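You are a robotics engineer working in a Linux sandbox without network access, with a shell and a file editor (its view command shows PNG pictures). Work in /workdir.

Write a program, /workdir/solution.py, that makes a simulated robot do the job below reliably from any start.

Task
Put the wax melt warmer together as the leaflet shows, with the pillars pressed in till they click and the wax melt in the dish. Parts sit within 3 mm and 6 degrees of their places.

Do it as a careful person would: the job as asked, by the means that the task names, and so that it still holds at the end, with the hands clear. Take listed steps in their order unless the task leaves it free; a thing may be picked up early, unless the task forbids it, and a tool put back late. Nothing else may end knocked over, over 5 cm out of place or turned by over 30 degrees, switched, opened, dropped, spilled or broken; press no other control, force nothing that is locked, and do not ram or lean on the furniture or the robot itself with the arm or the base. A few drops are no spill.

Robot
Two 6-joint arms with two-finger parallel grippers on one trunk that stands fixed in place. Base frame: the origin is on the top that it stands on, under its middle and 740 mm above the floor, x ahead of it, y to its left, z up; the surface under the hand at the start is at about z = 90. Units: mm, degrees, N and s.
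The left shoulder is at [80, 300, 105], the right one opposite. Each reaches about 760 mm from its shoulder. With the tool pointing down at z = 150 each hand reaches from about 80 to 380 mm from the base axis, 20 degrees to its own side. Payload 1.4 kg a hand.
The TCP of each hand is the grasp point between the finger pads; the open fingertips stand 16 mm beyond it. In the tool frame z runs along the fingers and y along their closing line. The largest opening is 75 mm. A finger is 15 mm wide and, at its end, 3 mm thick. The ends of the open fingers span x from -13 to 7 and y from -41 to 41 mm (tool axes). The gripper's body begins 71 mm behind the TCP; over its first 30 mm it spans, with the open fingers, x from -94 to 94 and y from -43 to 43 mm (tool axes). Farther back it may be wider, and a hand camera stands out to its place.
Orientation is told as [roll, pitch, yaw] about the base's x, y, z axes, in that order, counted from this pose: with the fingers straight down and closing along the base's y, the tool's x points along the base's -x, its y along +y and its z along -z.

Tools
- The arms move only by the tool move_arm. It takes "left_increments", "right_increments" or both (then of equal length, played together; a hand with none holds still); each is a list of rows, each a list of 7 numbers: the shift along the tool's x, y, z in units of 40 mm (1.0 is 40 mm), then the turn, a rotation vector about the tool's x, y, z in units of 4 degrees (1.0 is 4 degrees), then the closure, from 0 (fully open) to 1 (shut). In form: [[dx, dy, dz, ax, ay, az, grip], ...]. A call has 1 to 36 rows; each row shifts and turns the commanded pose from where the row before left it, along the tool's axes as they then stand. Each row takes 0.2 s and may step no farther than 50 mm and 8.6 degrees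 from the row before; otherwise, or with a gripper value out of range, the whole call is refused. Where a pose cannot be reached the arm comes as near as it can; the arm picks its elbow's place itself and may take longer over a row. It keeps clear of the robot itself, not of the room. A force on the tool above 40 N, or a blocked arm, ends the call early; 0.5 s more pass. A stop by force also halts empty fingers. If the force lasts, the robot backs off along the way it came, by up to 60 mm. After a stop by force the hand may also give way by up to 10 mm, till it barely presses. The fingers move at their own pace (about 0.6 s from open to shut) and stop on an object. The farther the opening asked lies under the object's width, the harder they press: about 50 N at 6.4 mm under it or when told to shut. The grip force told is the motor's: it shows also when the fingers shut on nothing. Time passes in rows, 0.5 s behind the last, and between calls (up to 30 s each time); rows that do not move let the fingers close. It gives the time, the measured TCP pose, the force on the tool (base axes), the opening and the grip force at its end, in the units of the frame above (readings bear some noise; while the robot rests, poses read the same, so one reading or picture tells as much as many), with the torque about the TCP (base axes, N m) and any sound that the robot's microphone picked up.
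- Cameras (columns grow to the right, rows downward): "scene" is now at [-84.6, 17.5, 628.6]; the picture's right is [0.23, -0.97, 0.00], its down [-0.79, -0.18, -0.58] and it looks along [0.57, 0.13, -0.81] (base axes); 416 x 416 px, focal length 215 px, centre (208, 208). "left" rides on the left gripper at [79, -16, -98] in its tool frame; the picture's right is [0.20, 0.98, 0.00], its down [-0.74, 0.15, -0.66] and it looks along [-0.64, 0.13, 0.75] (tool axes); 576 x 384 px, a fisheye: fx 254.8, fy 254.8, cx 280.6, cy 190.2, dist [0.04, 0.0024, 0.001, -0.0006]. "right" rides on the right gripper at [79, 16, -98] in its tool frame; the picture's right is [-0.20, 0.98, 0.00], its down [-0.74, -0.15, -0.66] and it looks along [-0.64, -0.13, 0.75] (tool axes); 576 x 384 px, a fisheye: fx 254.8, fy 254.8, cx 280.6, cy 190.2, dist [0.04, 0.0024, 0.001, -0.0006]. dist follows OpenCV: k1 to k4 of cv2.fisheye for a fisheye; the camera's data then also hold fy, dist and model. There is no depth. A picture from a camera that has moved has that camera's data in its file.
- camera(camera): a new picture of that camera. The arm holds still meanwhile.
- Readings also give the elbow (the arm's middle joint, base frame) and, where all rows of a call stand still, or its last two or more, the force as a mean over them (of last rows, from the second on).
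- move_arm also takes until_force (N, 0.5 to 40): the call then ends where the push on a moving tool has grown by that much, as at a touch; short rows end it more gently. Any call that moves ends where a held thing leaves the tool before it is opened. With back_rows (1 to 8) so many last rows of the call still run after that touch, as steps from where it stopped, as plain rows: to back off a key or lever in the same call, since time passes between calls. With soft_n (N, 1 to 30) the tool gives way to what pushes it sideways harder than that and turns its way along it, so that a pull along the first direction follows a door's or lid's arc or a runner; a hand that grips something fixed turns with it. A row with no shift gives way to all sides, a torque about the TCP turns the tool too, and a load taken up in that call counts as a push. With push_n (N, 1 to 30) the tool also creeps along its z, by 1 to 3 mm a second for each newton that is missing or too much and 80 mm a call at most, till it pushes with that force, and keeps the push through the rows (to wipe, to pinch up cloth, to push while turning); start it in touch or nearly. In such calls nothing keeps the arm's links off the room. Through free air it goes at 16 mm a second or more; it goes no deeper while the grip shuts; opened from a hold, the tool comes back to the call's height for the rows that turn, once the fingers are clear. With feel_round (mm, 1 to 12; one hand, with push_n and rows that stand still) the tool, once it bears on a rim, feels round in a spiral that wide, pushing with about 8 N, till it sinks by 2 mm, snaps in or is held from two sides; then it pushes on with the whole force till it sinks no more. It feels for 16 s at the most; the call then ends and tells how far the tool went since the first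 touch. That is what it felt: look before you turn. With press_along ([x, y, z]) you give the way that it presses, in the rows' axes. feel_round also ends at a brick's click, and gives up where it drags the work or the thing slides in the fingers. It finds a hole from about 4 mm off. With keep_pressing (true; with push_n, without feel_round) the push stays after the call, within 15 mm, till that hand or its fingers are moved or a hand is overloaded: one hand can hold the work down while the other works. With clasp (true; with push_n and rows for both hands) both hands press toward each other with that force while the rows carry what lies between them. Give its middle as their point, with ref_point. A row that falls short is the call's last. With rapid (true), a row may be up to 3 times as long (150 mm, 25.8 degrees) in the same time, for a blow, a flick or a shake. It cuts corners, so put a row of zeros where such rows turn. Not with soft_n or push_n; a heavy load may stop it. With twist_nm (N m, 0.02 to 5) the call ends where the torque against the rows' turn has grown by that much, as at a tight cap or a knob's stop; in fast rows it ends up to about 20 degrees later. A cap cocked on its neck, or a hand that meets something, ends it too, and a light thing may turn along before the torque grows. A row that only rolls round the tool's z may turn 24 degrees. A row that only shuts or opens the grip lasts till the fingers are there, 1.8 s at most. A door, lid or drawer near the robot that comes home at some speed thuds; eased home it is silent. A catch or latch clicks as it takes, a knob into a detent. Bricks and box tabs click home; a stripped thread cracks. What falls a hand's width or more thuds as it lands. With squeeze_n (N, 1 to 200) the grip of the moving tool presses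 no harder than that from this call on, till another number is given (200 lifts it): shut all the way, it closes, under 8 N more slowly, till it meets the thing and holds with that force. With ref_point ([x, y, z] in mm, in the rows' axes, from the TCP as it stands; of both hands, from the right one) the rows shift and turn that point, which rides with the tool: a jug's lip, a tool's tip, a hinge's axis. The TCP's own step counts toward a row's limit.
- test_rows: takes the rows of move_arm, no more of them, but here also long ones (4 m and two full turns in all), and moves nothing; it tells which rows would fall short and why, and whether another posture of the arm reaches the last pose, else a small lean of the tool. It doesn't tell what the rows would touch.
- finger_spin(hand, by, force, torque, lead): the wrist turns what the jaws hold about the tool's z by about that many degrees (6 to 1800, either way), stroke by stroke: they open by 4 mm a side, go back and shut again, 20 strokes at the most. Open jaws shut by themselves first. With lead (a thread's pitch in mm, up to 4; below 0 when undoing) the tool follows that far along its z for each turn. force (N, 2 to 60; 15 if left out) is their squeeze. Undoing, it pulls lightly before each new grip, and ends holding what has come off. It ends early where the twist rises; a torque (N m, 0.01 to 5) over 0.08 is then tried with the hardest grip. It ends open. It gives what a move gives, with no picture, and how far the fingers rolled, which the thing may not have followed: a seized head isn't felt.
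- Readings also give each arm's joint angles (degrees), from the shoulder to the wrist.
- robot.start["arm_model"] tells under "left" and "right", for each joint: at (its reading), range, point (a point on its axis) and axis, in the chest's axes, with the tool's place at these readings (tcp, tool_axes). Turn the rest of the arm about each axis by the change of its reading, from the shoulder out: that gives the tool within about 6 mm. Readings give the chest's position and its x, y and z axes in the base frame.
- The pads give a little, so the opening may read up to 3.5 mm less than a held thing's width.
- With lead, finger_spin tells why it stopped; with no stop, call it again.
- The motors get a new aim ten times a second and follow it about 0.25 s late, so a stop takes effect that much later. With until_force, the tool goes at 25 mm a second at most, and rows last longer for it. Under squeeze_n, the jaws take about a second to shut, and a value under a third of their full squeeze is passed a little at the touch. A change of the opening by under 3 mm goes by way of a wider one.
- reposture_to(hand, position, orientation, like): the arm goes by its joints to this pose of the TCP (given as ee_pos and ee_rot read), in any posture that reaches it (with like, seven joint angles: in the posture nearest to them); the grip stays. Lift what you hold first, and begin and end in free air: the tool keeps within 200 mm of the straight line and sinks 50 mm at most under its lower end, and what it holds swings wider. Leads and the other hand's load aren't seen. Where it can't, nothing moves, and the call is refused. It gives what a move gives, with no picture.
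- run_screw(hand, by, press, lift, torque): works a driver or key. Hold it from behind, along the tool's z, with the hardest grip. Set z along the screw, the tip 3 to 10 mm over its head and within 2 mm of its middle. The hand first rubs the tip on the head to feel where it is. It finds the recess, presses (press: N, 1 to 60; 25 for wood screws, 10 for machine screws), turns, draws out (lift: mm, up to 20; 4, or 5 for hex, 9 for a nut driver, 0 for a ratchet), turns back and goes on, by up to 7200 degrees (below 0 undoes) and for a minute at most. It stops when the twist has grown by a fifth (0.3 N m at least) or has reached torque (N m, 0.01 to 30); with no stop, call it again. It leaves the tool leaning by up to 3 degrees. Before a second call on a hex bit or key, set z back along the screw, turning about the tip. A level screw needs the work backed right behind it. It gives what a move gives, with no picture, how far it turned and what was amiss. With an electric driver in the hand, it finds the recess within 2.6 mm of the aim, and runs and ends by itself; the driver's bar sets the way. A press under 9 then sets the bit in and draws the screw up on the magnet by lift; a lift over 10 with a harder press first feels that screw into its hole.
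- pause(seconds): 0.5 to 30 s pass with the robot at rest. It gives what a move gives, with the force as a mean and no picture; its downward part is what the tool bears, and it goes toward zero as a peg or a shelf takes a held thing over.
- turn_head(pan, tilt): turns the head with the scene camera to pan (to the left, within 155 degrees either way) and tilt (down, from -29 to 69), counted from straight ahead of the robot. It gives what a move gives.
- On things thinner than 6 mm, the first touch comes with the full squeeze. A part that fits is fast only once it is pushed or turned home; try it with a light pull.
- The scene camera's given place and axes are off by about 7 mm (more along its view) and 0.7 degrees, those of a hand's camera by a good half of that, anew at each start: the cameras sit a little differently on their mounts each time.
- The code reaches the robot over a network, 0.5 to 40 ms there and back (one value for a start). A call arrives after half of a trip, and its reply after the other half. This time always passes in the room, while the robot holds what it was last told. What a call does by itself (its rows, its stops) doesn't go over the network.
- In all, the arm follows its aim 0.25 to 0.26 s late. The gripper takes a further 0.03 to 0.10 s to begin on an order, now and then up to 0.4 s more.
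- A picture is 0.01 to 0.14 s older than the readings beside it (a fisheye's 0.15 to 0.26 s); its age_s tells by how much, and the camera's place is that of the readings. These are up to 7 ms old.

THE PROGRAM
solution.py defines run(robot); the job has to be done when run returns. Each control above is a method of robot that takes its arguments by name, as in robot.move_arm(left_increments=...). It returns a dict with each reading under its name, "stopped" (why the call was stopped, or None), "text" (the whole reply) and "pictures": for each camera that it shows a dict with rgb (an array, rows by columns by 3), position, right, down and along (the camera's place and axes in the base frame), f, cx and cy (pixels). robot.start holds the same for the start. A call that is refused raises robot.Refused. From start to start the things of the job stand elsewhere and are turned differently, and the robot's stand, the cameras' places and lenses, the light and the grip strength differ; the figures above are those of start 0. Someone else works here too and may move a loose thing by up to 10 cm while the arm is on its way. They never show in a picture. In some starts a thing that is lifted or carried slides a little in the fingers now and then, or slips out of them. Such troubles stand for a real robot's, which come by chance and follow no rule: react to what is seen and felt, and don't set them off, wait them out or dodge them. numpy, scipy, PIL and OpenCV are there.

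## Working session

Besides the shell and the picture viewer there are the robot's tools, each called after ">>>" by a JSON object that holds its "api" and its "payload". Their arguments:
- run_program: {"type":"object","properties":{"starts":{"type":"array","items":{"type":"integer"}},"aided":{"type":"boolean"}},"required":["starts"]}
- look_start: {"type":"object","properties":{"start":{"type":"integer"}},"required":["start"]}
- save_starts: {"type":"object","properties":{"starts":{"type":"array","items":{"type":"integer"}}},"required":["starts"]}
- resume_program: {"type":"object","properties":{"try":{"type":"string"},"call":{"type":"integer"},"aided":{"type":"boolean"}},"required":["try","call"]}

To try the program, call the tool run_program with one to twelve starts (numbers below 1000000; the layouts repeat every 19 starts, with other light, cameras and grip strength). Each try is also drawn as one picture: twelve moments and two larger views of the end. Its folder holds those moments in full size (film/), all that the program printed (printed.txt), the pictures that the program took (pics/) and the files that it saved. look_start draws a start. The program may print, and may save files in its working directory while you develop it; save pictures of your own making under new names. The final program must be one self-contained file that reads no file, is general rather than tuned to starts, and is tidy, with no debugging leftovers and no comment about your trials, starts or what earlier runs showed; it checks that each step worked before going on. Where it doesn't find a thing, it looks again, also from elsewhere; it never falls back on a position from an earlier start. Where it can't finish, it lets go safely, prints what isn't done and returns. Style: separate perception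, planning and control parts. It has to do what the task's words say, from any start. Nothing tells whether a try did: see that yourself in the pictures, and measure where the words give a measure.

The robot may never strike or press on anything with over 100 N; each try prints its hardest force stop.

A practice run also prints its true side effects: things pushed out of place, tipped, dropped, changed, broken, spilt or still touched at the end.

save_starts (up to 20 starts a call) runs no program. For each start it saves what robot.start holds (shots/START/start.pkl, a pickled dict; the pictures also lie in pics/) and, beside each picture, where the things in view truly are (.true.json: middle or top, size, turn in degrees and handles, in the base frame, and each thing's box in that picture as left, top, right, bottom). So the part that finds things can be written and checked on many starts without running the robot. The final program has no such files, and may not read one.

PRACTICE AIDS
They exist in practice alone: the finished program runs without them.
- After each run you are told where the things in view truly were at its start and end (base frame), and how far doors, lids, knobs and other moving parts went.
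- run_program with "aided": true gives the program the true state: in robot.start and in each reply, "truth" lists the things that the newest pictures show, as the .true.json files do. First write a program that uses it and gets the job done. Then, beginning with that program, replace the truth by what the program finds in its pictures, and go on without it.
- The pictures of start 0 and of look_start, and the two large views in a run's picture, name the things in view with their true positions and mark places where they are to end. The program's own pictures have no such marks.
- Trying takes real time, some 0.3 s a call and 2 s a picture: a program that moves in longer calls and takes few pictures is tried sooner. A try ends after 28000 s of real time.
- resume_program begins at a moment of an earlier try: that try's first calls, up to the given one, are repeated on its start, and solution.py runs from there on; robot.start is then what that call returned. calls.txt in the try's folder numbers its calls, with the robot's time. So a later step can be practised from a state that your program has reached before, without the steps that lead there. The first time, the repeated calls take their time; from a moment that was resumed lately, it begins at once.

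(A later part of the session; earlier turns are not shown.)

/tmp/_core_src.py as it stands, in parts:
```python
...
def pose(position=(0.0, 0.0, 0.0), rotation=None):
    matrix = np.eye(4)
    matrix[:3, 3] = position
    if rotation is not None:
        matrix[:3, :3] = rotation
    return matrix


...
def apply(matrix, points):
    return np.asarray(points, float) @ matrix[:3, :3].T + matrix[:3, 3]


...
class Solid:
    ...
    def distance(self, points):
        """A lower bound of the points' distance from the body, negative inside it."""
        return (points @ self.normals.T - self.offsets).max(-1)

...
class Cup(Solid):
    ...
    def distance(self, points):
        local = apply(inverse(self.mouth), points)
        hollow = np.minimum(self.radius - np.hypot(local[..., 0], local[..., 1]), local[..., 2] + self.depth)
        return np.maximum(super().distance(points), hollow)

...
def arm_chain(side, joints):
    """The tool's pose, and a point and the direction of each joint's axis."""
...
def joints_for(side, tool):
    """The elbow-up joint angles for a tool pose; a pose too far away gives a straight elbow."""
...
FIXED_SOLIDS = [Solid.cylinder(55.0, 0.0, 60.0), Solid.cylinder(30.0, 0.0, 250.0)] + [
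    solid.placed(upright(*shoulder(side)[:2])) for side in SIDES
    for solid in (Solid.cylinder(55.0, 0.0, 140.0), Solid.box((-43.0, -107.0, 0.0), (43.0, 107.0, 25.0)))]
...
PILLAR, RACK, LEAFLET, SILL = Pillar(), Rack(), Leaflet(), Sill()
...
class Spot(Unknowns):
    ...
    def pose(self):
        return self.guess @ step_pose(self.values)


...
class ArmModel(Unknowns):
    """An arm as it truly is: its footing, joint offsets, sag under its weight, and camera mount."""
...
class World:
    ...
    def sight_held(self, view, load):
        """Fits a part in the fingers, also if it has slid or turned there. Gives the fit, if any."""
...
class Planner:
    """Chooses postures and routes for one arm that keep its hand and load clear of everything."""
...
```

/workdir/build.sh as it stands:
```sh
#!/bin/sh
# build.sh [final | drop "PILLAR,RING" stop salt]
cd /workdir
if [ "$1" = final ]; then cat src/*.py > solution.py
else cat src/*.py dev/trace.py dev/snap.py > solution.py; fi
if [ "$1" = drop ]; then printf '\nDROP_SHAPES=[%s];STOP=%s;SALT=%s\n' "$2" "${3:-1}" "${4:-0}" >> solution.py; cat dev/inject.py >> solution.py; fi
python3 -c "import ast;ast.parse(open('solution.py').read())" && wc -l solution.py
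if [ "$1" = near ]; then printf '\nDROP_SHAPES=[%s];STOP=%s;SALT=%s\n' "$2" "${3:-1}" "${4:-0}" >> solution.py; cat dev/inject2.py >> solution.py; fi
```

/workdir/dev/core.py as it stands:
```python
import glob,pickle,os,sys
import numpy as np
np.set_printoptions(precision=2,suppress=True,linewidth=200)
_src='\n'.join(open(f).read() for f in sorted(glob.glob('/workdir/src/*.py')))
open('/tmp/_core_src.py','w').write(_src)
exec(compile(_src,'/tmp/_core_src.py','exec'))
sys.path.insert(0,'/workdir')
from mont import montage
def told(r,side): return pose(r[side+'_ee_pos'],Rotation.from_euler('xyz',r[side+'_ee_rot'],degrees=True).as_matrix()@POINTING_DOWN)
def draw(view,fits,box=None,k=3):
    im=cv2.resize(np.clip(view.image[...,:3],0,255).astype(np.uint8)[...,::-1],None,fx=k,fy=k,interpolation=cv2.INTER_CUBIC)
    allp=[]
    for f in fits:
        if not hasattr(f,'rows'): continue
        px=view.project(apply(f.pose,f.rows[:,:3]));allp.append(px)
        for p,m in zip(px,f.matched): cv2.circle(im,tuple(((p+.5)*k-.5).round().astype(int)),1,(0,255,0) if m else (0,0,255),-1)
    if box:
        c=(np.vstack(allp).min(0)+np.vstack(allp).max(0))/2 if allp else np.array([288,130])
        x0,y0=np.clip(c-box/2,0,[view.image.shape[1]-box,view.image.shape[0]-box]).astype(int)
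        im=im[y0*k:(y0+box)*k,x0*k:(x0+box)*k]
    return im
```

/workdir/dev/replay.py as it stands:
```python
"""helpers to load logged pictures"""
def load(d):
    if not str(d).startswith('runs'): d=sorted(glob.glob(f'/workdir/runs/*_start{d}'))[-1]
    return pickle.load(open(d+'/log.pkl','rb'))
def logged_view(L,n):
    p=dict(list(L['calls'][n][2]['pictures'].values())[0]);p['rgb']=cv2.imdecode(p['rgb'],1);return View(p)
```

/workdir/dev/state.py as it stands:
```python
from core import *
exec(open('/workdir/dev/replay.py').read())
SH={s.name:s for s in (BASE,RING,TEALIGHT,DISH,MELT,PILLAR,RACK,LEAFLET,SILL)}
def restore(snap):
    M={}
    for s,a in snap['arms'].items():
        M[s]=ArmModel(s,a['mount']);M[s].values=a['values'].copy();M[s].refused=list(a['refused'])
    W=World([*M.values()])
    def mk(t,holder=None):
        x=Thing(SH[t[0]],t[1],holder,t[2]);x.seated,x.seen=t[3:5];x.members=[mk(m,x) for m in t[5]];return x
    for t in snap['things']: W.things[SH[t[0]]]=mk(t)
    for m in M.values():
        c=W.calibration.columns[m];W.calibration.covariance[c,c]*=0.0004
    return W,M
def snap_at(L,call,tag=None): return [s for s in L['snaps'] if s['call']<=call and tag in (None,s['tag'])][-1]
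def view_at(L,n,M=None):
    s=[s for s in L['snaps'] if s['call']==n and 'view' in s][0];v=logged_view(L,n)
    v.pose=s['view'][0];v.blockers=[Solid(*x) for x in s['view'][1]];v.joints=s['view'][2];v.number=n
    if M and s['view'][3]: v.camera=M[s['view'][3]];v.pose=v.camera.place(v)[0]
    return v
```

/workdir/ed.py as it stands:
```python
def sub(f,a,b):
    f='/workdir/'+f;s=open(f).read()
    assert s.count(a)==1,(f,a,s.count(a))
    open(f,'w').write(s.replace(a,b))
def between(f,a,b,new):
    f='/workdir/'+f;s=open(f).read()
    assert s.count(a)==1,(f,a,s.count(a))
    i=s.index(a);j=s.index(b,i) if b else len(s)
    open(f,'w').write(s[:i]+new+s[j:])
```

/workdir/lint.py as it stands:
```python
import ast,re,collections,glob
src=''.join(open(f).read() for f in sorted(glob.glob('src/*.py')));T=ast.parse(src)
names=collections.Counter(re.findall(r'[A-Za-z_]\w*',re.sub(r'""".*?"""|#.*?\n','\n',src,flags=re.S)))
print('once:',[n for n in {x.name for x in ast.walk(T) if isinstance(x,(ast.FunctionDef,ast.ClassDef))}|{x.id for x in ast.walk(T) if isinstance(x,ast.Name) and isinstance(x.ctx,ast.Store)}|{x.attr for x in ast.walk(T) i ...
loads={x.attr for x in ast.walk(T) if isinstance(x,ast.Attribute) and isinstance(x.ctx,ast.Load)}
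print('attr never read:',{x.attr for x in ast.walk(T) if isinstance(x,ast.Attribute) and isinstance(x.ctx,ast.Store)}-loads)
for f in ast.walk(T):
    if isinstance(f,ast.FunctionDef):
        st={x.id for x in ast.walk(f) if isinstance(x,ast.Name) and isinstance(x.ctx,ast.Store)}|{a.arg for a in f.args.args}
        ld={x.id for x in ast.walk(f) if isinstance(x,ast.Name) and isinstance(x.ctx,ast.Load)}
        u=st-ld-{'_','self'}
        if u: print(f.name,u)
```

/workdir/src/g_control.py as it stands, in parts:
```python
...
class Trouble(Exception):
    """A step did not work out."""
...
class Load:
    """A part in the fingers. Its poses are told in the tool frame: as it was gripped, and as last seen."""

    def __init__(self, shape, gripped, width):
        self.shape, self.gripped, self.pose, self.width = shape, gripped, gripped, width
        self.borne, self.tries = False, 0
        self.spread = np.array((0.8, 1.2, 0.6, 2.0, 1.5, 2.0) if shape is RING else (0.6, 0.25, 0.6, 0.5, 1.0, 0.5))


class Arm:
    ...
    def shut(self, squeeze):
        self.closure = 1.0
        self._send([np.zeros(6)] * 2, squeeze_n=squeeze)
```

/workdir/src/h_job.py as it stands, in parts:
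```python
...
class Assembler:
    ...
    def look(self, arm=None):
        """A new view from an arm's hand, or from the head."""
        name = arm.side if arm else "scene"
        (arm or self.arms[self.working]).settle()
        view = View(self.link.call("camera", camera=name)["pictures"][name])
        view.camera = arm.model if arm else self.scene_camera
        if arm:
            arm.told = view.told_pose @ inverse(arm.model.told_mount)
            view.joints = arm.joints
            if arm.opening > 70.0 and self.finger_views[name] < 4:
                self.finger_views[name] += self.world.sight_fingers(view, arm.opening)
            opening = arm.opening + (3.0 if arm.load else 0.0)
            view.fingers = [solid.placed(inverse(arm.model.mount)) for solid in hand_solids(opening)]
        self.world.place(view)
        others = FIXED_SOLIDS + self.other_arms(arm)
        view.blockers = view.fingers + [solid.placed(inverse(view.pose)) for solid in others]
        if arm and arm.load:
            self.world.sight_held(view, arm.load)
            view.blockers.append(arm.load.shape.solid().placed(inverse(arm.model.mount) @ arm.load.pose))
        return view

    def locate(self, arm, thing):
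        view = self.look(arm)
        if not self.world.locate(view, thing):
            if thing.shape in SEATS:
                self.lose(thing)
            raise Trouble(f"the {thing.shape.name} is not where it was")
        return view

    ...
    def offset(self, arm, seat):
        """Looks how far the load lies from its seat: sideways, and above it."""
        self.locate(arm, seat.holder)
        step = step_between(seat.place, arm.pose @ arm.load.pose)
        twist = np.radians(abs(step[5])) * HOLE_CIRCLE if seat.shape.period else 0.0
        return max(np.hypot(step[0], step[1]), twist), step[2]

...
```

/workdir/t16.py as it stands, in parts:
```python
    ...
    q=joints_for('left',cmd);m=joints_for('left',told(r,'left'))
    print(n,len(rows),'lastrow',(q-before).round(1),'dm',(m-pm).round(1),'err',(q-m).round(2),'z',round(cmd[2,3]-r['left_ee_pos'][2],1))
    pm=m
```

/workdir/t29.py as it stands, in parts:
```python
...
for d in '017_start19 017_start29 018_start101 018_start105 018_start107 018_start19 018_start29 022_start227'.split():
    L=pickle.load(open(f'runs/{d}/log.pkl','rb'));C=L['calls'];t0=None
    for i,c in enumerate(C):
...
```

```bash
cd /workdir && cat > /tmp/e2.py <<'E'
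exec(open('/workdir/ed.py').read())
sub('src/g_control.py','''    """A part in the fingers. Its poses are told in the tool frame: as it was gripped, and as last seen."""
''','''    """A part in the fingers. Its poses are told in the tool frame: as it was gripped, and as last seen.

    It is borne while it may rest on something, and in sight if the newest view has shown it.
    """
''')
sub('src/g_control.py','self.borne, self.tries = False, 0','self.borne, self.in_sight, self.tries = False, True, 0')
sub('src/h_job.py','''            self.world.sight_held(view, arm.load)
''','''            arm.load.in_sight = self.world.sight_held(view, arm.load) is not None
''')
sub('src/h_job.py','''        self.locate(arm, seat.holder)
        step =''','''        self.locate(arm, seat.holder)
        if seat.shape is PILLAR and not arm.load.in_sight:
            raise Trouble(f"the {PILLAR.name} cannot be made out in the fingers")
        step =''')
E
python3 /tmp/e2.py && python3 lint.py; awk 'length>120' src/*.py; ./build.sh
```

```text
once: []
attr never read: set()
outline {'eye'}
marks {'eye'}
underside {'eye'}
edges {'tumbled'}
outline {'eye'}
outline {'eye'}
2706 solution.py
```

>>> {"api": "run_program", "payload": {"starts": [327,259,332,333,334,335,336,337,338,339,340,341]}}

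```text
start 327: the program ran to its end; ended at 303 s after 238 calls; force stops 0; side effects: none; picture: runs/034_start327/film.png
truly, at the start (base frame, mm): slate base middle [239.0, 226.0, 11.0], turned -123.0 degrees; tealight middle [246.0, 367.0, 8.0], turned -132.0 degrees; dish ring middle [150.0, 38.0, 5.0], turned 54.0 degrees; melt dish middle [395.0, 47.0, 16.0], turned 35.0 degrees; wax melt middle [467.0, 151.0, 10.0], turned -97.0 degrees; brass pillar middle [471.0, 282.0, 60.0], turned -159.0 degrees; brass pillar middle [429.0, 266.0, 60.0], turned -159.0 degrees; brass pillar middle [387.0, 250.0, 60.0], turned -159.0 degrees; pillar rack middle [429.0, 266.0, 11.0], turned -159.0 degrees; warmer leaflet middle [701.0, 136.0, 133.0], turned -136.0 degrees; second window handle middle [555.0, -263.0, 487.0], turned to 0.0 degrees (shut 0.0, open 90.0)
truly, at the end (base frame, mm): slate base middle [239.0, 226.0, 11.0], turned -122.0 degrees; tealight middle [239.0, 226.0, 25.0], turned -163.0 degrees; dish ring middle [239.0, 226.0, 105.0], turned 118.0 degrees; melt dish middle [240.0, 226.0, 114.0], turned 50.0 degrees; wax melt middle [239.0, 226.0, 123.0], turned -103.0 degrees; brass pillar middle [201.0, 206.0, 60.0], turned -148.0 degrees; brass pillar middle [240.0, 269.0, 60.0], turned -134.0 degrees; brass pillar middle [275.0, 203.0, 60.0], turned 169.0 degrees; second window handle middle [555.0, -263.0, 487.0], turned to 0.0 degrees (shut 0.0, open 90.0); pillar rack middle [429.0, 266.0, 11.0], turned -159.0 degrees
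truly, parts that move: second window handle turns from 0 (shut) to 90 (open) degrees: 0 at the start, 0 to 0 on the way, 0 at the end
The warmer is put together.

start 259: the program ran to its end; ended at 357 s after 297 calls; force stops 0; side effects: none; picture: runs/034_start259/film.png
truly, at the start (base frame, mm): slate base middle [308.0, 307.0, 11.0], turned -79.0 degrees; tealight middle [340.0, 156.0, 8.0], turned 37.0 degrees; dish ring middle [219.0, 97.0, 5.0], turned 22.0 degrees; melt dish middle [301.0, -53.0, 16.0], turned -88.0 degrees; wax melt middle [462.0, 384.0, 10.0], turned 53.0 degrees; brass pillar middle [562.0, 342.0, 60.0], turned -128.0 degrees; brass pillar middle [534.0, 307.0, 60.0], turned -128.0 degrees; brass pillar middle [506.0, 272.0, 60.0], turned -128.0 degrees; second window handle middle [555.0, -193.0, 487.0], turned to 0.0 degrees (shut 0.0, open 90.0)
truly, at the end (base frame, mm): slate base middle [308.0, 307.0, 11.0], turned -80.0 degrees; tealight middle [307.0, 307.0, 25.0], turned 65.0 degrees; dish ring middle [308.0, 307.0, 105.0], turned 40.0 degrees; melt dish middle [308.0, 308.0, 114.0], turned -30.0 degrees; wax melt middle [308.0, 308.0, 123.0], turned 73.0 degrees; brass pillar middle [280.0, 340.0, 60.0], turned -123.0 degrees; brass pillar middle [293.0, 267.0, 60.0], turned -122.0 degrees
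truly, parts that move: second window handle turns from 0 (shut) to 90 (open) degrees: 0 at the start, 0 to 0 on the way, 0 at the end
The warmer is put together.

start 332: the program ran to its end; ended at 510 s after 374 calls; force stops 0; side effects: none; picture: runs/034_start332/film.png
truly, at the start (base frame, mm): slate base middle [351.0, 405.0, 11.0], turned -35.0 degrees; tealight middle [436.0, 139.0, 8.0], turned -100.0 degrees; dish ring middle [262.0, 215.0, 5.0], turned 66.0 degrees; melt dish middle [468.0, -55.0, 16.0], turned 57.0 degrees; wax melt middle [492.0, 177.0, 10.0], turned -139.0 degrees; brass pillar middle [560.0, 321.0, 60.0], turned -134.0 degrees; brass pillar middle [529.0, 289.0, 60.0], turned -134.0 degrees; brass pillar middle [498.0, 256.0, 60.0], turned -134.0 degrees; pillar rack middle [529.0, 289.0, 11.0], turned -134.0 degrees; warmer leaflet middle [714.0, 158.0, 133.0], turned -137.0 degrees; second window handle middle [590.0, -228.0, 487.0], turned to 0.0 degrees (shut 0.0, open 90.0)
truly, at the end (base frame, mm): slate base middle [351.0, 405.0, 11.0], turned -35.0 degrees; tealight middle [351.0, 405.0, 25.0], turned -57.0 degrees; dish ring middle [352.0, 405.0, 105.0], turned 85.0 degrees; melt dish middle [352.0, 406.0, 114.0], turned 52.0 degrees; wax melt middle [352.0, 406.0, 123.0], turned -103.0 degrees; brass pillar middle [309.0, 409.0, 60.0], turned -111.0 degrees; brass pillar middle [370.0, 366.0, 60.0], turned -105.0 degrees
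truly, parts that move: second window handle turns from 0 (shut) to 90 (open) degrees: 0 at the start, 0 to 0 on the way, 0 at the end
Trouble: the dish ring slipped out of the fingers.
The warmer is put together.

start 333: the program ran to its end; ended at 324 s after 254 calls; force stops 0; side effects: none; picture: runs/034_start333/film.png
truly, at the start (base frame, mm): slate base middle [241.0, 165.0, 11.0], turned -47.0 degrees; tealight middle [364.0, 277.0, 8.0], turned 108.0 degrees; dish ring middle [84.0, -88.0, 5.0], turned 49.0 degrees; melt dish middle [413.0, -61.0, 16.0], turned -86.0 degrees; wax melt middle [242.0, 376.0, 10.0], turned -78.0 degrees; brass pillar middle [474.0, 154.0, 60.0], turned -124.0 degrees; brass pillar middle [449.0, 117.0, 60.0], turned -124.0 degrees; brass pillar middle [424.0, 80.0, 60.0], turned -124.0 degrees; pillar rack middle [449.0, 117.0, 11.0], turned -124.0 degrees; warmer leaflet middle [655.0, 88.0, 133.0], turned -139.0 degrees; second window handle middle [520.0, -299.0, 487.0], turned to 0.0 degrees (shut 0.0, open 90.0)
truly, at the end (base frame, mm): slate base middle [242.0, 165.0, 11.0], turned -47.0 degrees; dish ring middle [242.0, 165.0, 105.0], turned 73.0 degrees; melt dish middle [242.0, 164.0, 114.0], turned -76.0 degrees; wax melt middle [243.0, 165.0, 123.0], turned -168.0 degrees; brass pillar middle [200.0, 177.0, 60.0], turned -130.0 degrees; brass pillar middle [273.0, 194.0, 60.0], turned -126.0 degrees; second window handle middle [520.0, -299.0, 487.0], turned to 0.0 degrees (shut 0.0, open 90.0)
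truly, parts that move: second window handle turns from 0 (shut) to 90 (open) degrees: 0 at the start, 0 to 0 on the way, 0 at the end
The warmer is put together.

start 334: the program ran to its end; ended at 380 s after 293 calls; force stops 0; side effects: none; picture: runs/034_start334/film.png
truly, at the start (base frame, mm): slate base middle [147.0, -37.0, 11.0], turned 9.0 degrees; tealight middle [301.0, 131.0, 8.0], turned -122.0 degrees; dish ring middle [334.0, -171.0, 5.0], turned 103.0 degrees; melt dish middle [424.0, -48.0, 16.0], turned 63.0 degrees; wax melt middle [230.0, 289.0, 10.0], turned -48.0 degrees; brass pillar middle [403.0, 254.0, 60.0], turned -91.0 degrees; brass pillar middle [402.0, 209.0, 60.0], turned -91.0 degrees; brass pillar middle [401.0, 164.0, 60.0], turned -91.0 degrees; pillar rack middle [402.0, 209.0, 11.0], turned -91.0 degrees; warmer leaflet middle [594.0, 269.0, 133.0], turned -94.0 degrees
truly, at the end (base frame, mm): slate base middle [147.0, -38.0, 11.0], turned 10.0 degrees; dish ring middle [147.0, -38.0, 105.0], turned 130.0 degrees; melt dish middle [147.0, -38.0, 114.0], turned 100.0 degrees; wax melt middle [147.0, -37.0, 123.0], turned -165.0 degrees; brass pillar middle [114.0, -65.0, 60.0], turned -172.0 degrees; brass pillar middle [140.0, 5.0, 60.0], turned -144.0 degrees; pillar rack middle [402.0, 209.0, 11.0], turned -91.0 degrees; warmer leaflet middle [594.0, 269.0, 133.0], turned -94.0 degrees
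The warmer is put together.

start 335: the program ran to its end; ended at 306 s after 250 calls; force stops 0; side effects: none; picture: runs/034_start335/film.png
truly, at the start (base frame, mm): slate base middle [308.0, 307.0, 11.0], turned -79.0 degrees; tealight middle [340.0, 156.0, 8.0], turned 37.0 degrees; dish ring middle [219.0, 97.0, 5.0], turned 22.0 degrees; melt dish middle [301.0, -53.0, 16.0], turned -88.0 degrees; brass pillar middle [534.0, 307.0, 60.0], turned -128.0 degrees; brass pillar middle [506.0, 272.0, 60.0], turned -128.0 degrees; second window handle middle [555.0, -193.0, 487.0], turned to 0.0 degrees (shut 0.0, open 90.0)
truly, at the end (base frame, mm): slate base middle [308.0, 307.0, 11.0], turned -80.0 degrees; tealight middle [307.0, 307.0, 25.0], turned 66.0 degrees; dish ring middle [308.0, 307.0, 105.0], turned 41.0 degrees; melt dish middle [308.0, 307.0, 114.0], turned -31.0 degrees; wax melt middle [307.0, 307.0, 123.0], turned 73.0 degrees; brass pillar middle [280.0, 340.0, 60.0], turned -123.0 degrees; brass pillar middle [293.0, 267.0, 60.0], turned -122.0 degrees
truly, parts that move: second window handle turns from 0 (shut) to 90 (open) degrees: 0 at the start, 0 to 0 on the way, 0 at the end
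The warmer is put together.

start 336: the program ran to its end; ended at 534 s after 366 calls; force stops 0; side effects: none; picture: runs/034_start336/film.png
truly, at the start (base frame, mm): slate base middle [271.0, 321.0, 11.0], turned -147.0 degrees; tealight middle [284.0, 81.0, 8.0], turned -176.0 degrees; dish ring middle [116.0, 86.0, 5.0], turned -145.0 degrees; melt dish middle [338.0, 6.0, 16.0], turned -63.0 degrees; wax melt middle [402.0, 372.0, 10.0], turned 66.0 degrees; brass pillar middle [475.0, 346.0, 60.0], turned -119.0 degrees; brass pillar middle [454.0, 306.0, 60.0], turned -119.0 degrees; brass pillar middle [432.0, 267.0, 60.0], turned -119.0 degrees; pillar rack middle [454.0, 306.0, 11.0], turned -119.0 degrees; warmer leaflet middle [640.0, 258.0, 133.0], turned -134.0 degrees
truly, at the end (base frame, mm): slate base middle [271.0, 321.0, 11.0], turned -147.0 degrees; tealight middle [270.0, 321.0, 25.0], turned -125.0 degrees; dish ring middle [271.0, 321.0, 105.0], turned -27.0 degrees; melt dish middle [272.0, 321.0, 114.0], turned -13.0 degrees; wax melt middle [270.0, 321.0, 123.0], turned 15.0 degrees; brass pillar middle [228.0, 319.0, 60.0], turned -88.0 degrees; brass pillar middle [294.0, 285.0, 60.0], turned -107.0 degrees; pillar rack middle [454.0, 306.0, 11.0], turned -119.0 degrees
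truly, parts that move: second window handle turns from 0 (shut) to 90 (open) degrees: 0 at the start, 0 to 0 on the way, 0 at the end
Trouble: the dish ring slipped out of the fingers.
Trouble: the wax melt slipped out of the fingers.
The warmer is put together.

start 337: the program ran to its end; ended at 432 s after 335 calls; force stops 0; side effects: none; picture: runs/034_start337/film.png
truly, at the start (base frame, mm): slate base middle [504.0, 475.0, 11.0], turned 48.0 degrees; tealight middle [341.0, 378.0, 8.0], turned -16.0 degrees; dish ring middle [295.0, 99.0, 5.0], turned -58.0 degrees; melt dish middle [420.0, -15.0, 16.0], turned 6.0 degrees; wax melt middle [354.0, 240.0, 10.0], turned -155.0 degrees; brass pillar middle [464.0, 359.0, 60.0], turned -142.0 degrees; brass pillar middle [429.0, 331.0, 60.0], turned -142.0 degrees; brass pillar middle [394.0, 303.0, 60.0], turned -142.0 degrees; pillar rack middle [429.0, 331.0, 11.0], turned -142.0 degrees; warmer leaflet middle [628.0, 229.0, 133.0], turned -137.0 degrees; second window handle middle [555.0, -193.0, 487.0], turned to 0.0 degrees (shut 0.0, open 90.0)
truly, at the end (base frame, mm): slate base middle [504.0, 475.0, 11.0], turned 48.0 degrees; tealight middle [504.0, 476.0, 25.0], turned -39.0 degrees; dish ring middle [505.0, 475.0, 105.0], turned 48.0 degrees; melt dish middle [506.0, 475.0, 114.0], turned 73.0 degrees; wax melt middle [504.0, 474.0, 123.0], turned -114.0 degrees; brass pillar middle [495.0, 433.0, 60.0], turned -133.0 degrees; brass pillar middle [473.0, 504.0, 60.0], turned -136.0 degrees; brass pillar middle [545.0, 488.0, 60.0], turned -121.0 degrees; pillar rack middle [429.0, 331.0, 11.0], turned -142.0 degrees; second window handle middle [555.0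, -193.0, 487.0], turned to 0.0 degrees (shut 0.0, open 90.0)
truly, parts that move: second window handle turns from 0 (shut) to 90 (open) degrees: 0 at the start, 0 to 0 on the way, 0 at the end
Trouble: the place of the wax melt is out of the left hand's reach.
The warmer is put together.

start 338: the program ran to its end; ended at 518 s after 364 calls; force stops 0; side effects: none; picture: runs/034_start338/film.png
truly, at the start (base frame, mm): slate base middle [261.0, -1.0, 11.0], turned 164.0 degrees; tealight middle [369.0, 437.0, 8.0], turned 49.0 degrees; dish ring middle [346.0, 165.0, 5.0], turned -23.0 degrees; melt dish middle [138.0, 196.0, 16.0], turned 81.0 degrees; wax melt middle [453.0, 345.0, 10.0], turned -24.0 degrees; brass pillar middle [521.0, 309.0, 60.0], turned -114.0 degrees; brass pillar middle [503.0, 268.0, 60.0], turned -114.0 degrees; brass pillar middle [484.0, 227.0, 60.0], turned -114.0 degrees; pillar rack middle [503.0, 268.0, 11.0], turned -114.0 degrees; warmer leaflet middle [632.0, 118.0, 133.0], turned -135.0 degrees; second window handle middle [520.0, -228.0, 487.0], turned to 0.0 degrees (shut 0.0, open 90.0)
truly, at the end (base frame, mm): slate base middle [261.0, -1.0, 11.0], turned 163.0 degrees; dish ring middle [261.0, 0.0, 105.0], turned -77.0 degrees; melt dish middle [261.0, 0.0, 114.0], turned -19.0 degrees; wax melt middle [262.0, 0.0, 123.0], turned -88.0 degrees; brass pillar middle [231.0, 31.0, 60.0], turned -175.0 degrees; brass pillar middle [302.0, 9.0, 60.0], turned -148.0 degrees; brass pillar middle [248.0, -42.0, 60.0], turned -167.0 degrees; pillar rack middle [503.0, 268.0, 11.0], turned -114.0 degrees; second window handle middle [520.0, -228.0, 487.0], turned to 0.0 degrees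 (shut 0.0, open 90.0); warmer leaflet middle [632.0, 118.0, 133.0], turned -135.0 degrees
truly, parts that move: second window handle turns from 0 (shut) to 90 (open) degrees: 0 at the start, 0 to 0 on the way, 0 at the end
Trouble: the right arm does not get there.
Trouble: the right arm does not get there.
The warmer is put together.

start 339: the program ran to its end; ended at 311 s after 248 calls; force stops 0; side effects: none; picture: runs/034_start339/film.png
truly, at the start (base frame, mm): slate base middle [325.0, 163.0, 11.0], turned 159.0 degrees; tealight middle [600.0, 328.0, 8.0], turned 161.0 degrees; dish ring middle [156.0, 2.0, 5.0], turned 52.0 degrees; melt dish middle [311.0, -28.0, 16.0], turned -137.0 degrees; wax melt middle [443.0, 294.0, 10.0], turned 89.0 degrees; brass pillar middle [562.0, 224.0, 60.0], turned -131.0 degrees; brass pillar middle [532.0, 190.0, 60.0], turned -131.0 degrees; brass pillar middle [503.0, 156.0, 60.0], turned -131.0 degrees; pillar rack middle [532.0, 190.0, 11.0], turned -131.0 degrees; warmer leaflet middle [718.0, 129.0, 133.0], turned -134.0 degrees; second window handle middle [555.0, -263.0, 487.0], turned to 0.0 degrees (shut 0.0, open 90.0)
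truly, at the end (base frame, mm): slate base middle [325.0, 163.0, 11.0], turned 159.0 degrees; tealight middle [325.0, 164.0, 25.0], turned 130.0 degrees; dish ring middle [325.0, 164.0, 105.0], turned 38.0 degrees; melt dish middle [326.0, 164.0, 114.0], turned -111.0 degrees; wax melt middle [325.0, 164.0, 123.0], turned 61.0 degrees; brass pillar middle [298.0, 197.0, 60.0], turned -147.0 degrees; brass pillar middle [309.0, 123.0, 60.0], turned -154.0 degrees
truly, parts that move: second window handle turns from 0 (shut) to 90 (open) degrees: 0 at the start, 0 to 0 on the way, 0 at the end
The warmer is put together.

start 340: the program ran to its end; ended at 428 s after 329 calls; force stops 0; side effects: none; picture: runs/034_start340/film.png
truly, at the start (base frame, mm): slate base middle [169.0, -97.0, 11.0], turned -110.0 degrees; tealight middle [175.0, 115.0, 8.0], turned -33.0 degrees; dish ring middle [421.0, -81.0, 5.0], turned 125.0 degrees; melt dish middle [342.0, -269.0, 16.0], turned 119.0 degrees; wax melt middle [264.0, 174.0, 10.0], turned 145.0 degrees; brass pillar middle [372.0, 224.0, 60.0], turned -87.0 degrees; brass pillar middle [375.0, 179.0, 60.0], turned -87.0 degrees; brass pillar middle [377.0, 134.0, 60.0], turned -87.0 degrees; warmer leaflet middle [551.0, 236.0, 133.0], turned -92.0 degrees; pillar rack middle [375.0, 179.0, 11.0], turned -87.0 degrees
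truly, at the end (base frame, mm): slate base middle [170.0, -97.0, 11.0], turned -110.0 degrees; tealight middle [170.0, -98.0, 25.0], turned -109.0 degrees; dish ring middle [170.0, -97.0, 105.0], turned 130.0 degrees; melt dish middle [171.0, -97.0, 114.0], turned 172.0 degrees; wax melt middle [169.0, -98.0, 123.0], turned 139.0 degrees; brass pillar middle [210.0, -112.0, 60.0], turned -160.0 degrees; brass pillar middle [137.0, -125.0, 60.0], turned -162.0 degrees; brass pillar middle [162.0, -55.0, 60.0], turned -134.0 degrees
Trouble: the tealight has moved.
The warmer is put together.

start 341: the program ran to its end; ended at 364 s after 296 calls; force stops 0; side effects: none; picture: runs/034_start341/film.png
truly, at the start (base frame, mm): slate base middle [380.0, 177.0, 11.0], turned -125.0 degrees; tealight middle [216.0, 420.0, 8.0], turned 179.0 degrees; dish ring middle [183.0, 182.0, 5.0], turned -133.0 degrees; melt dish middle [234.0, 13.0, 16.0], turned 28.0 degrees; wax melt middle [257.0, 349.0, 10.0], turned -45.0 degrees; brass pillar middle [501.0, 344.0, 60.0], turned -144.0 degrees; brass pillar middle [465.0, 317.0, 60.0], turned -144.0 degrees; pillar rack middle [501.0, 344.0, 11.0], turned -144.0 degrees
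truly, at the end (base frame, mm): slate base middle [380.0, 177.0, 11.0], turned -125.0 degrees; tealight middle [380.0, 178.0, 25.0], turned 104.0 degrees; dish ring middle [381.0, 177.0, 105.0], turned -126.0 degrees; melt dish middle [381.0, 178.0, 114.0], turned 66.0 degrees; wax melt middle [381.0, 178.0, 123.0], turned -110.0 degrees; brass pillar middle [341.0, 159.0, 60.0], turned -179.0 degrees; brass pillar middle [384.0, 220.0, 60.0], turned 179.0 degrees; brass pillar middle [416.0, 153.0, 60.0], turned 176.0 degrees; pillar rack middle [501.0, 344.0, 11.0], turned -144.0 degrees; second window handle middle [555.0, -193.0, 487.0], turned to 0.0 degrees (shut 0.0, open 90.0)
truly, parts that move: second window handle turns from 0 (shut) to 90 (open) degrees: 0 at the start, 0 to 0 on the way, 0 at the end
The warmer is put together.
```

```bash
cd /workdir && for r in 031_start300 032_start319 034_start338; do echo == $r; awk '/== fit_part melt dish/{p=1} /== put .* melt dish/{p=0} p' runs/$r/dev.txt | grep -v "picture\|sight #\|search" | grep -B6 -A1 "TROUBLE\|how\|== take" | sed 's/  */ /g' | cut -c1-330 | grep "TROUBLE\|how\|move (\|out of\|== take"; done; cat src/a_geometry.py | sed -n 150,284p; sed -n 1,80p src/d_calibration.py
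```

```text
== 031_start300
 move ('right', array([130., 194., -0.]), array([253., -4., 98.]))
== take right melt dish melt dish
 how [127. 25. 0. 0.]
#208 move_arm right n=2 t=276.6 [129.3, 208.5, 54.4] F [0.8, -1.4, 1.1] w 75.1 0.0 {'right hand out of reach, approached as far as the arm can': "row 1 (row 1: the arm would meet the robot's body; short by 6.0 mm and 0.0 degrees)"}
!! TROUBLE the right arm does not get there
 move ('right', array([130., 194., -0.]), array([253., -4., 98.]))
== take right melt dish melt dish
 how [157. 40. 0. 0.]
== 032_start319
 move ('right', array([130., 194., -0.]), array([253., -4., 98.]))
== take right melt dish melt dish
 how [127. 25. 0. 0.]
#431 move_arm right n=2 t=695.3 [128.6, 208.9, 54.7] F [-0.3, 0.3, 2.1] w 75.3 0.0 {'right hand out of reach, approached as far as the arm can': "row 1 (row 1: the arm would meet the robot's body; short by 4.0 mm and 0.0 degrees)"}
!! TROUBLE the right arm does not get there
 move ('right', array([130., 194., -0.]), array([253., -5., 98.]))
== take right melt dish melt dish
 how [142. 40. 0. 0.]
== 034_start338
 move ('right', array([130., 193., -0.]), array([253., -4., 98.]))
== take right melt dish melt dish
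 how [127. 25. 0. 0.]
#220 move_arm right n=2 t=290.5 [130.0, 209.2, 52.4] F [0.5, -0.7, 0.1] w 75.0 0.1 {'right hand out of reach, approached as far as the arm can': "row 2 (row 2: the arm would meet the robot's body; short by 7.0 mm and 0.0 degrees)"}
!! TROUBLE the right arm does not get there
 move ('right', array([129., 193., -0.]), array([252., -4., 98.]))
== take right melt dish melt dish
 how [112. 40. 0. 0.]
#256 move_arm right n=5 t=357.9 [131.0, 196.3, 58.9] F [0.0, -2.8, -0.5] w 75.0 0.1 {'right hand out of reach, approached as far as the arm can': "row 5 (row 5: the arm would meet the robot's body; short by 6.0 mm and 0.0 degrees)"}
!! TROUBLE the right arm does not get there
 move ('right', array([129., 193., -0.]), array([252., -4., 98.]))
== take right melt dish melt dish
 how [157. 40. 0. 0.]
        return (points @ self.normals.T - self.offsets).max(-1)

    def hides(self, eye, points, margin):
        """Tells for each point whether its line of sight passes through the grown body."""
        room = self.offsets + margin - self.normals @ eye
        rate = (points - eye) @ self.normals.T
        crossing = room / np.where(np.abs(rate) < 1e-9, 1e-9, rate)
        enters = np.where(rate <= -1e-9, crossing, 0.0).max(-1)
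        leaves = np.where(rate > -1e-9, crossing, 1.0).min(-1)
        return np.maximum(enters, 0.0) < np.minimum(leaves, 1.0)


class Cup(Solid):
    """A body with a round hollow of some depth, whose mouth lies in the xy plane of a pose."""

    def __init__(self, body, mouth, radius, depth):
        super().__init__(body.normals, body.offsets)
        self.mouth, self.radius, self.depth = mouth, radius, depth

    def placed(self, where):
        return Cup(super().placed(where), where @ self.mouth, self.radius, self.depth)

    def distance(self, points):
        local = apply(inverse(self.mouth), points)
        hollow = np.minimum(self.radius - np.hypot(local[..., 0], local[..., 1]), local[..., 2] + self.depth)
        return np.maximum(super().distance(points), hollow)

    def hides(self, eye, points, margin):
        near, far = apply(inverse(self.mouth), eye), apply(inverse(self.mouth), points)
        crossing = near + (far - near) * (near[2] / (near[2] - far[:, 2:] + 1e-9))
        aside = np.maximum(np.hypot(crossing[:, 0], crossing[:, 1]), np.hypot(far[:, 0], far[:, 1]))
        in_hollow = (aside < self.radius - margin) & (far[:, 2] > -self.depth - 2.0)
        return super().hides(eye, points, margin) & ~in_hollow


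def gaps_to(solids, points):
    return np.min([solid.distance(points) for solid in solids] + [np.full(len(points), np.inf)], 0)


def hidden(eye, points, solids, margin):
    result = np.zeros(len(points), bool)
    for solid in solids:
        result |= solid.hides(eye, points, margin)
    return result


# ======================================================================================
# The arms: kinematics and the shape of a hand
# ======================================================================================

SIDES = {"left": 1.0, "right": -1.0}
POINTING_DOWN = np.diag([-1.0, 1.0, -1.0])
UPPER_ARM, FOREARM, WRIST_LINK = 264.0, (245.0, 60.0), 74.0
WRIST_TO_TCP = np.array([44.0, 0.0, 166.3])
JOINT_LOW = np.array([-140.0, -82.0, 26.0, -84.0, 10.0, -112.0])
JOINT_HIGH = np.array([165.0, 112.0, 170.0, 85.0, 170.0, 112.0])
FULL_OPENING = 75.0


def shoulder(side):
    """Where the arm's first, upright axis passes the height of its second one."""
    return np.array([60.0, 300.0 * SIDES[side], 105.0])


def arm_chain(side, joints):
    """The tool's pose, and a point and the direction of each joint's axis."""
    sign = SIDES[side]
    links = ((2, -sign, 0, (20, 0, 0)), (1, 1, 0, (0, 0, UPPER_ARM)),
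             (1, 1, 90, (FOREARM[0], 0, FOREARM[1])), (1, 1, 90, (0, 0, -WRIST_LINK)),
             (0, sign, 90, (0, 0, 0)), (2, sign, 0, (0, 0, 0)))
    point, rotation, points, axes = shoulder(side), np.eye(3), [], []
    for angle, (axis, sense, zero, link) in zip(joints, links):
        points.append(point)
        axes.append(sense * rotation[:, axis])
        rotation = rotation @ turn(axis, sense * (angle - zero))
        point = point + rotation @ link
    rotation = rotation @ POINTING_DOWN
    return pose(point + rotation @ WRIST_TO_TCP, rotation), np.array(points), np.array(axes)


def forward(side, joints):
    return arm_chain(side, joints)[0]


def joints_for(side, tool):
    """The elbow-up joint angles for a tool pose; a pose too far away gives a straight elbow."""
    sign = SIDES[side]
    wrist = tool[:3, 3] - tool[:3, :3] @ WRIST_TO_TCP - shoulder(side)
    azimuth = bearing(wrist)
    local = turn(2, -azimuth) @ tool[:3, :3] @ POINTING_DOWN
    lean = np.arctan2(local[0, 2], local[2, 2])
    swing = np.degrees(np.arcsin(np.clip(-local[1, 2], -1, 1)))
    roll = np.degrees(np.arctan2(local[1, 0], local[1, 1]))
    out = np.hypot(wrist[0], wrist[1]) - 20.0 + WRIST_LINK * np.sin(lean)
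    up = wrist[2] + WRIST_LINK * np.cos(lean)
    fore = np.hypot(*FOREARM)
    bend = np.arccos(np.clip((out ** 2 + up ** 2 - UPPER_ARM ** 2 - fore ** 2)
                             / (2 * UPPER_ARM * fore), -1, 1))
    rise = np.arctan2(up, out) + np.arctan2(fore * np.sin(bend), UPPER_ARM + fore * np.cos(bend))
    second = 90.0 - np.degrees(rise)
    third = np.degrees(bend + np.arctan2(FOREARM[1], FOREARM[0]))
    fourth = np.degrees(lean) + 180.0 - second - third
    return np.array([-sign * azimuth, second, third, fourth, 90.0 + sign * swing, sign * roll])


def hand_rotation(heading, pitch):
    """Fingers down, closing on a level line, and tipped by pitch toward heading."""
    return turn(2, heading) @ turn(1, -pitch) @ POINTING_DOWN


def hand_solids(opening):
    """The two fingers and the gripper's body, in the tool frame."""
    solids = [Solid.box((-94, -66, -260), (14, 66, -60))]
    for sign in (-1, 1):
        finger = Solid([(0, -sign, 0), (1, 0, 0.04), (0, 0, 1), (0, 0, -1), (-1, 0, 0.81), (0, sign, 0.3)],
                       [0.0, 8.0, 16.5, 70.0, 17.5, 7.2])
        solids.append(finger.placed(pose((0, sign * opening / 2, 0))))
    return solids


def link_solids(side, joints):
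    """The upper arm, the forearm and the wrist, in the base frame."""
    points = arm_chain(side, joints)[1]
    across = direction(90.0 - SIDES[side] * joints[0])
    solids = []
    for start, end, half in ((points[1], points[2], 42.0), (points[2], points[3], 55.0), (points[3], points[4], 40.0)):
        along = unit(end - start)
        link = Solid.box((-20.0, -half, -half), (np.linalg.norm(end - start) + half, half, half))
        solids.append(link.placed(pose(start, np.c_[along, across, np.cross(along, across)])))
    return solids


FIXED_SOLIDS = [Solid.cylinder(55.0, 0.0, 60.0), Solid.cylinder(30.0, 0.0, 250.0)] + [
    solid.placed(upright(*shoulder(side)[:2])) for side in SIDES
    for solid in (Solid.cylinder(55.0, 0.0, 140.0), Solid.box((-43.0, -107.0, 0.0), (43.0, 107.0, 25.0)))]


# ======================================================================================
# Perception: learning from the pictures how far the robot's readings are off
# ======================================================================================

class Unknowns:
    """Some numbers to be estimated, each expected to be zero within its spread."""

    def __init__(self, spread):
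        self.spread = np.asarray(spread, float)
        self.values = np.zeros(len(self.spread))


class Spot(Unknowns):
    """The place where a thing has been for some pictures: at rest on a level or, with none, in any pose."""

    def __init__(self, shape, guess, spread, level):
        self.guess = guess if level is None else raised(shape.at_rest(guess), level)
        spin = 10.0 if shape.period else 1.0
        if level is None:
            super().__init__((spread, spread, spread, 10.0, 10.0, spin))
        elif is_lying(self.guess):
            super().__init__((0.05, spread, spread, 10.0, 0.03, spin))
        else:
            super().__init__((spread, spread, 0.05, 0.03, 0.03, spin))

    @property
    def pose(self):
        return self.guess @ step_pose(self.values)


class SceneCamera(Unknowns):
    """The head's camera sits a little differently than told."""

    NOISE = np.diag(np.array([1.5, 1.5, 4.0, 0.15, 0.15, 0.15]) ** 2)

    def __init__(self):
        super().__init__((6.0, 6.0, 10.0, 1.0, 1.0, 0.8))

    def place(self, view):
        """The camera's pose, its slopes over the unknowns, and its scatter from picture to picture."""
        return view.told_pose @ step_pose(self.values), np.eye(6), self.NOISE


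class ArmModel(Unknowns):
    """An arm as it truly is: its footing, joint offsets, sag under its weight, and camera mount."""

    FOOTING, OFFSETS, SAG, MOUNT = slice(0, 6), slice(6, 12), slice(12, 18), slice(18, 24)
    PLAY = np.array([0.13, 0.06, 0.06, 0.08, 0.08, 0.15])
    NOISE = np.diag(np.array([0.3, 0.3, 0.5, 0.1, 0.1, 0.1]) ** 2)

    def __init__(self, side, told_mount):
        super().__init__(np.r_[3.0, 3.0, 2.0, 0.4, 1.5, 0.3, np.full(6, 2.0),
                               0.01, 0.4, 1.0, 1.2, 1.0, 0.01, 2.5, 2.7, 5.0, 0.25, 0.25, 0.3])
        self.side, self.told_mount, self.refused = side, told_mount, []

    def reaches(self, tool, margin=0.0):
        joints = self.joints(tool)
        return bool(np.all(joints > JOINT_LOW + margin) and np.all(joints < JOINT_HIGH - margin))

    def balks_at(self, tool):
        """Tells whether the robot has refused to go to a pose much like this one."""
        alike = np.repeat((30.0, 20.0), 3)
        return any(np.linalg.norm(step_between(tool, other) / alike) < 1.0 for other in self.refused)

    @property
    def mount(self):
        return self.told_mount @ step_pose(self.values[self.MOUNT])

    @property
    def footing(self):
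        return pose(shoulder(self.side)) @ step_pose(self.values[self.FOOTING]) @ pose(-shoulder(self.side))

    @staticmethod
    def _levers(joints):
        """Roughly how much of the arm's weight bears on each joint."""
        upper, fore, hand, swing = np.sin(np.radians(
            [joints[1], joints[1] + joints[2] - 14.0, joints[1:4].sum() - 180.0, joints[4] - 90.0]))
        return np.array([0.0, upper + fore, fore, hand, swing, 0.0])
```

```bash
cd /workdir && export OMP_NUM_THREADS=1 && cat > t67.py <<'E'
import sys;sys.path.insert(0,'dev')
from state import *
def rep(tag,side,T,op=75):
    M=ArmModel(side,np.eye(4)@pose((79,16 if side=='right' else -16,-98)))
    P=Planner(M,[],op);pts=apply(T,P.points);nb=len(P.body)
    j=joints_for(side,T);ch=arm_chain(side,j)[1]
    fore=np.linspace(ch[2],ch[3],12);wr=np.linspace(ch[3],ch[4],5)
    print(tag,T[:3,3].round(),j.round(),'body',[round(float(s.distance(pts[:nb]).min())) for s in FIXED_SOLIDS[:4]],'fing',[round(float(s.distance(pts[nb:]).min())) for s in FIXED_SOLIDS[:4]],'fore',[round(float(s.distance(fore).min())) for s in FIXED_SOLIDS[:3]],'wr',[round(float(s.distance(wr).min())) for s in FIXED_SOLIDS[:3]])
for d in ('031_start300','032_start319','034_start338'):
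    L=pickle.load(open(f'runs/{d}/log.pkl','rb'))
    for n,(name,kw,r) in enumerate(L['calls']):
        if name=='move_arm' and 'right_increments' in kw:
            T=told(r,'right')
            if any('out of reach' in k for k in r): rep(f'{d} {n} REFUSED','right',T);print('   left',r['left_ee_pos'],r['left_joint angles'])
            elif 'squeeze_n' in kw: rep(f'{d} {n} ok     ','right',T)
E
python3 t67.py; grep -h -o "row [0-9]*: the arm would meet[^;]*" runs/0[23]*/dev.txt | sed 's/row [0-9]*//' | sort | uniq -c; grep -l "would meet" runs/02[4-9]*/dev.txt runs/03*/dev.txt
```

```text
031_start300 208 REFUSED [129. 208.  54.] [ 79.  43.  63.  52.  68. -48.] body [108, 133, 14, 71] fing [119, 144, 37, 10] fore [229, 87, 149] wr [172, 174, 106]
   left [77.7, 497.1, 191.5] [-83.1, -16.2, 0.0, 102.3, 80.9, 92.5, 1.6]
031_start300 250 ok      [128. 213.  46.] [ 73.  51.  53.  67.  47. -85.] body [111, 136, 19, 55] fing [143, 168, 27, 9] fore [209, 113, 140] wr [200, 222, 135]
032_start319 431 REFUSED [129. 209.  55.] [ 79.  43.  63.  53.  68. -48.] body [108, 133, 14, 72] fing [119, 144, 36, 10] fore [229, 87, 149] wr [173, 174, 105]
   left [76.0, 496.9, 188.7] [-83.5, -16.7, 0.0, 103.2, 80.2, 92.5, 1.0]
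032_start319 473 ok      [130. 209.  45.] [ 74.  41.  72.  45.  50. -65.] body [114, 138, 29, 50] fing [126, 151, 40, 8] fore [203, 112, 161] wr [178, 192, 144]
034_start338 220 REFUSED [130. 209.  52.] [ 79.  43.  63.  53.  68. -49.] body [110, 135, 12, 70] fing [120, 145, 37, 8] fore [227, 88, 147] wr [174, 176, 106]
   left [77.5, 500.4, 189.3] [-83.5, -15.4, 0.0, 102.1, 80.5, 92.1, 1.2]
034_start338 256 REFUSED [131. 196.  59.] [ 76.  28.  93.  21.  64. -32.] body [86, 111, 45, 65] fing [103, 128, 56, 16] fore [206, 101, 191] wr [147, 138, 155]
   left [73.0, 495.2, 190.3] [-84.8, -16.8, 0.0, 102.9, 80.7, 91.9, 0.8]
034_start338 300 ok      [129. 210.  44.] [ 73.  50.  55.  65.  47. -84.] body [110, 135, 18, 55] fing [141, 166, 30, 11] fore [207, 114, 143] wr [198, 220, 137]
     11 : the arm would meet the robot's body
runs/024_start243/dev.txt
runs/026_start262/dev.txt
runs/027_start281/dev.txt
runs/030_start292/dev.txt
runs/030_start295/dev.txt
runs/031_start300/dev.txt
runs/032_start319/dev.txt
runs/034_start338/dev.txt
```

```bash
cd /workdir && export OMP_NUM_THREADS=1 && cat > t68.py <<'E'
import sys;sys.path.insert(0,'dev')
from state import *
R=[]
for d in sorted(glob.glob('runs/02[2-9]_*')+glob.glob('runs/03*_*')):
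    try: L=pickle.load(open(f'{d}/log.pkl','rb'))
    except: continue
    for n,(name,kw,r) in enumerate(L['calls']):
        if name=='move_arm':
            side='right' if 'right_increments' in kw else 'left'
            T=told(r,side);j=joints_for(side,T);ch=arm_chain(side,j)[1]
            pts=np.vstack([np.linspace(ch[2],ch[3],12),ch[4]]);g=np.hypot(pts[:,0],pts[:,1]);k=g.argmin()
            ref=any('out of reach' in k and 'meet' in r[k] for k in r)
            R.append((round(g[k]),ref,d[5:],n,side,round(j[0]),round(pts[k,2]),T[:3,3].round()))
R.sort(key=lambda x:x[0])
for x in R[:45]: print(*x)
for x in R[45:]:
    if x[1]: print('...',*x)
E
python3 t68.py
```

```text
48 False 028_start283 232 left 92 278 [ 197. -112.   95.]
49 False 028_start283 229 left 92 291 [ 197. -115.  119.]
49 False 028_start283 235 left 92 273 [ 200. -112.   87.]
49 False 028_start283 236 left 92 273 [ 200. -112.   89.]
49 False 028_start283 240 left 92 270 [ 202. -112.   87.]
49 False 028_start283 241 left 92 272 [ 202. -111.   89.]
51 False 028_start283 245 left 92 283 [ 205. -111.  108.]
71 False 030_start295 282 left 90 196 [197. 166.  74.]
71 True 030_start295 292 left 90 192 [196. 165.  70.]
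72 False 030_start295 287 left 89 195 [197. 165.  72.]
72 False 030_start295 293 left 90 216 [196. 164.  91.]
75 False 030_start295 275 left 89 213 [197. 165.  83.]
75 False 030_start295 278 left 89 204 [198. 167.  78.]
78 False 030_start295 272 left 89 214 [197. 167.  83.]
78 False 030_start295 283 left 89 210 [198. 166.  78.]
78 False 030_start295 288 left 88 210 [199. 166.  79.]
79 False 030_start295 268 left 89 260 [202. 159. 129.]
79 False 030_start295 269 left 88 240 [196. 163. 102.]
94 False 029_start295 258 left 83 363 [106. -67. 124.]
107 False 032_start314 173 left 81 288 [124. -75.  22.]
108 False 023_start238 152 left 81 325 [121. -68.  68.]
108 False 025_start257 147 left 81 304 [123. -72.  36.]
108 False 030_start295 375 left 81 302 [123. -74.  35.]
108 False 030_start295 378 left 81 294 [123. -76.  24.]
108 False 031_start302 245 left 81 373 [ 127. -112.  147.]
108 False 032_start314 164 left 81 326 [122. -62.  71.]
108 False 032_start314 167 left 81 298 [125. -71.  34.]
108 False 032_start314 170 left 81 289 [125. -76.  23.]
108 False 032_start314 174 left 81 298 [124. -74.  36.]
109 False 023_start238 155 left 80 302 [124. -73.  35.]
109 False 024_start105 143 left 80 326 [123. -67.  69.]
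109 False 025_start257 144 left 81 326 [123. -70.  69.]
109 False 025_start257 153 left 81 293 [123. -74.  22.]
109 False 025_start257 154 left 80 302 [124. -74.  36.]
109 False 027_start276 182 left 81 302 [123. -73.  35.]
109 False 027_start276 185 left 81 294 [123. -75.  23.]
109 False 027_start276 188 left 80 293 [124. -75.  23.]
109 False 029_start295 218 left 80 325 [123. -67.  68.]
109 False 029_start295 221 left 80 303 [123. -72.  36.]
109 False 029_start295 284 left 80 324 [123. -68.  67.]
109 False 030_start295 381 left 81 294 [124. -76.  24.]
109 False 030_start295 382 left 80 303 [124. -76.  37.]
109 False 033_start321 140 left 80 341 [ 129. -123.  113.]
109 False 034_start333 153 left 80 302 [124. -74.  35.]
110 False 023_start238 158 left 80 294 [126. -76.  23.]
... 116 True 026_start262 188 right 79 295 [127. 208.  56.]
... 117 True 022_start224 293 right 79 295 [128. 208.  55.]
... 117 True 027_start281 201 right 79 296 [128. 207.  54.]
... 117 True 032_start319 431 right 79 295 [129. 209.  55.]
... 118 True 031_start300 208 right 79 295 [129. 208.  54.]
... 119 True 024_start243 188 right 79 293 [129. 208.  52.]
... 119 True 034_start338 220 right 79 293 [130. 209.  52.]
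... 131 True 034_start338 256 right 76 299 [131. 196.  59.]
... 256 True 030_start292 197 left 45 197 [220. 185.  36.]
... 256 True 030_start292 200 left 45 197 [220. 185.  36.]
```

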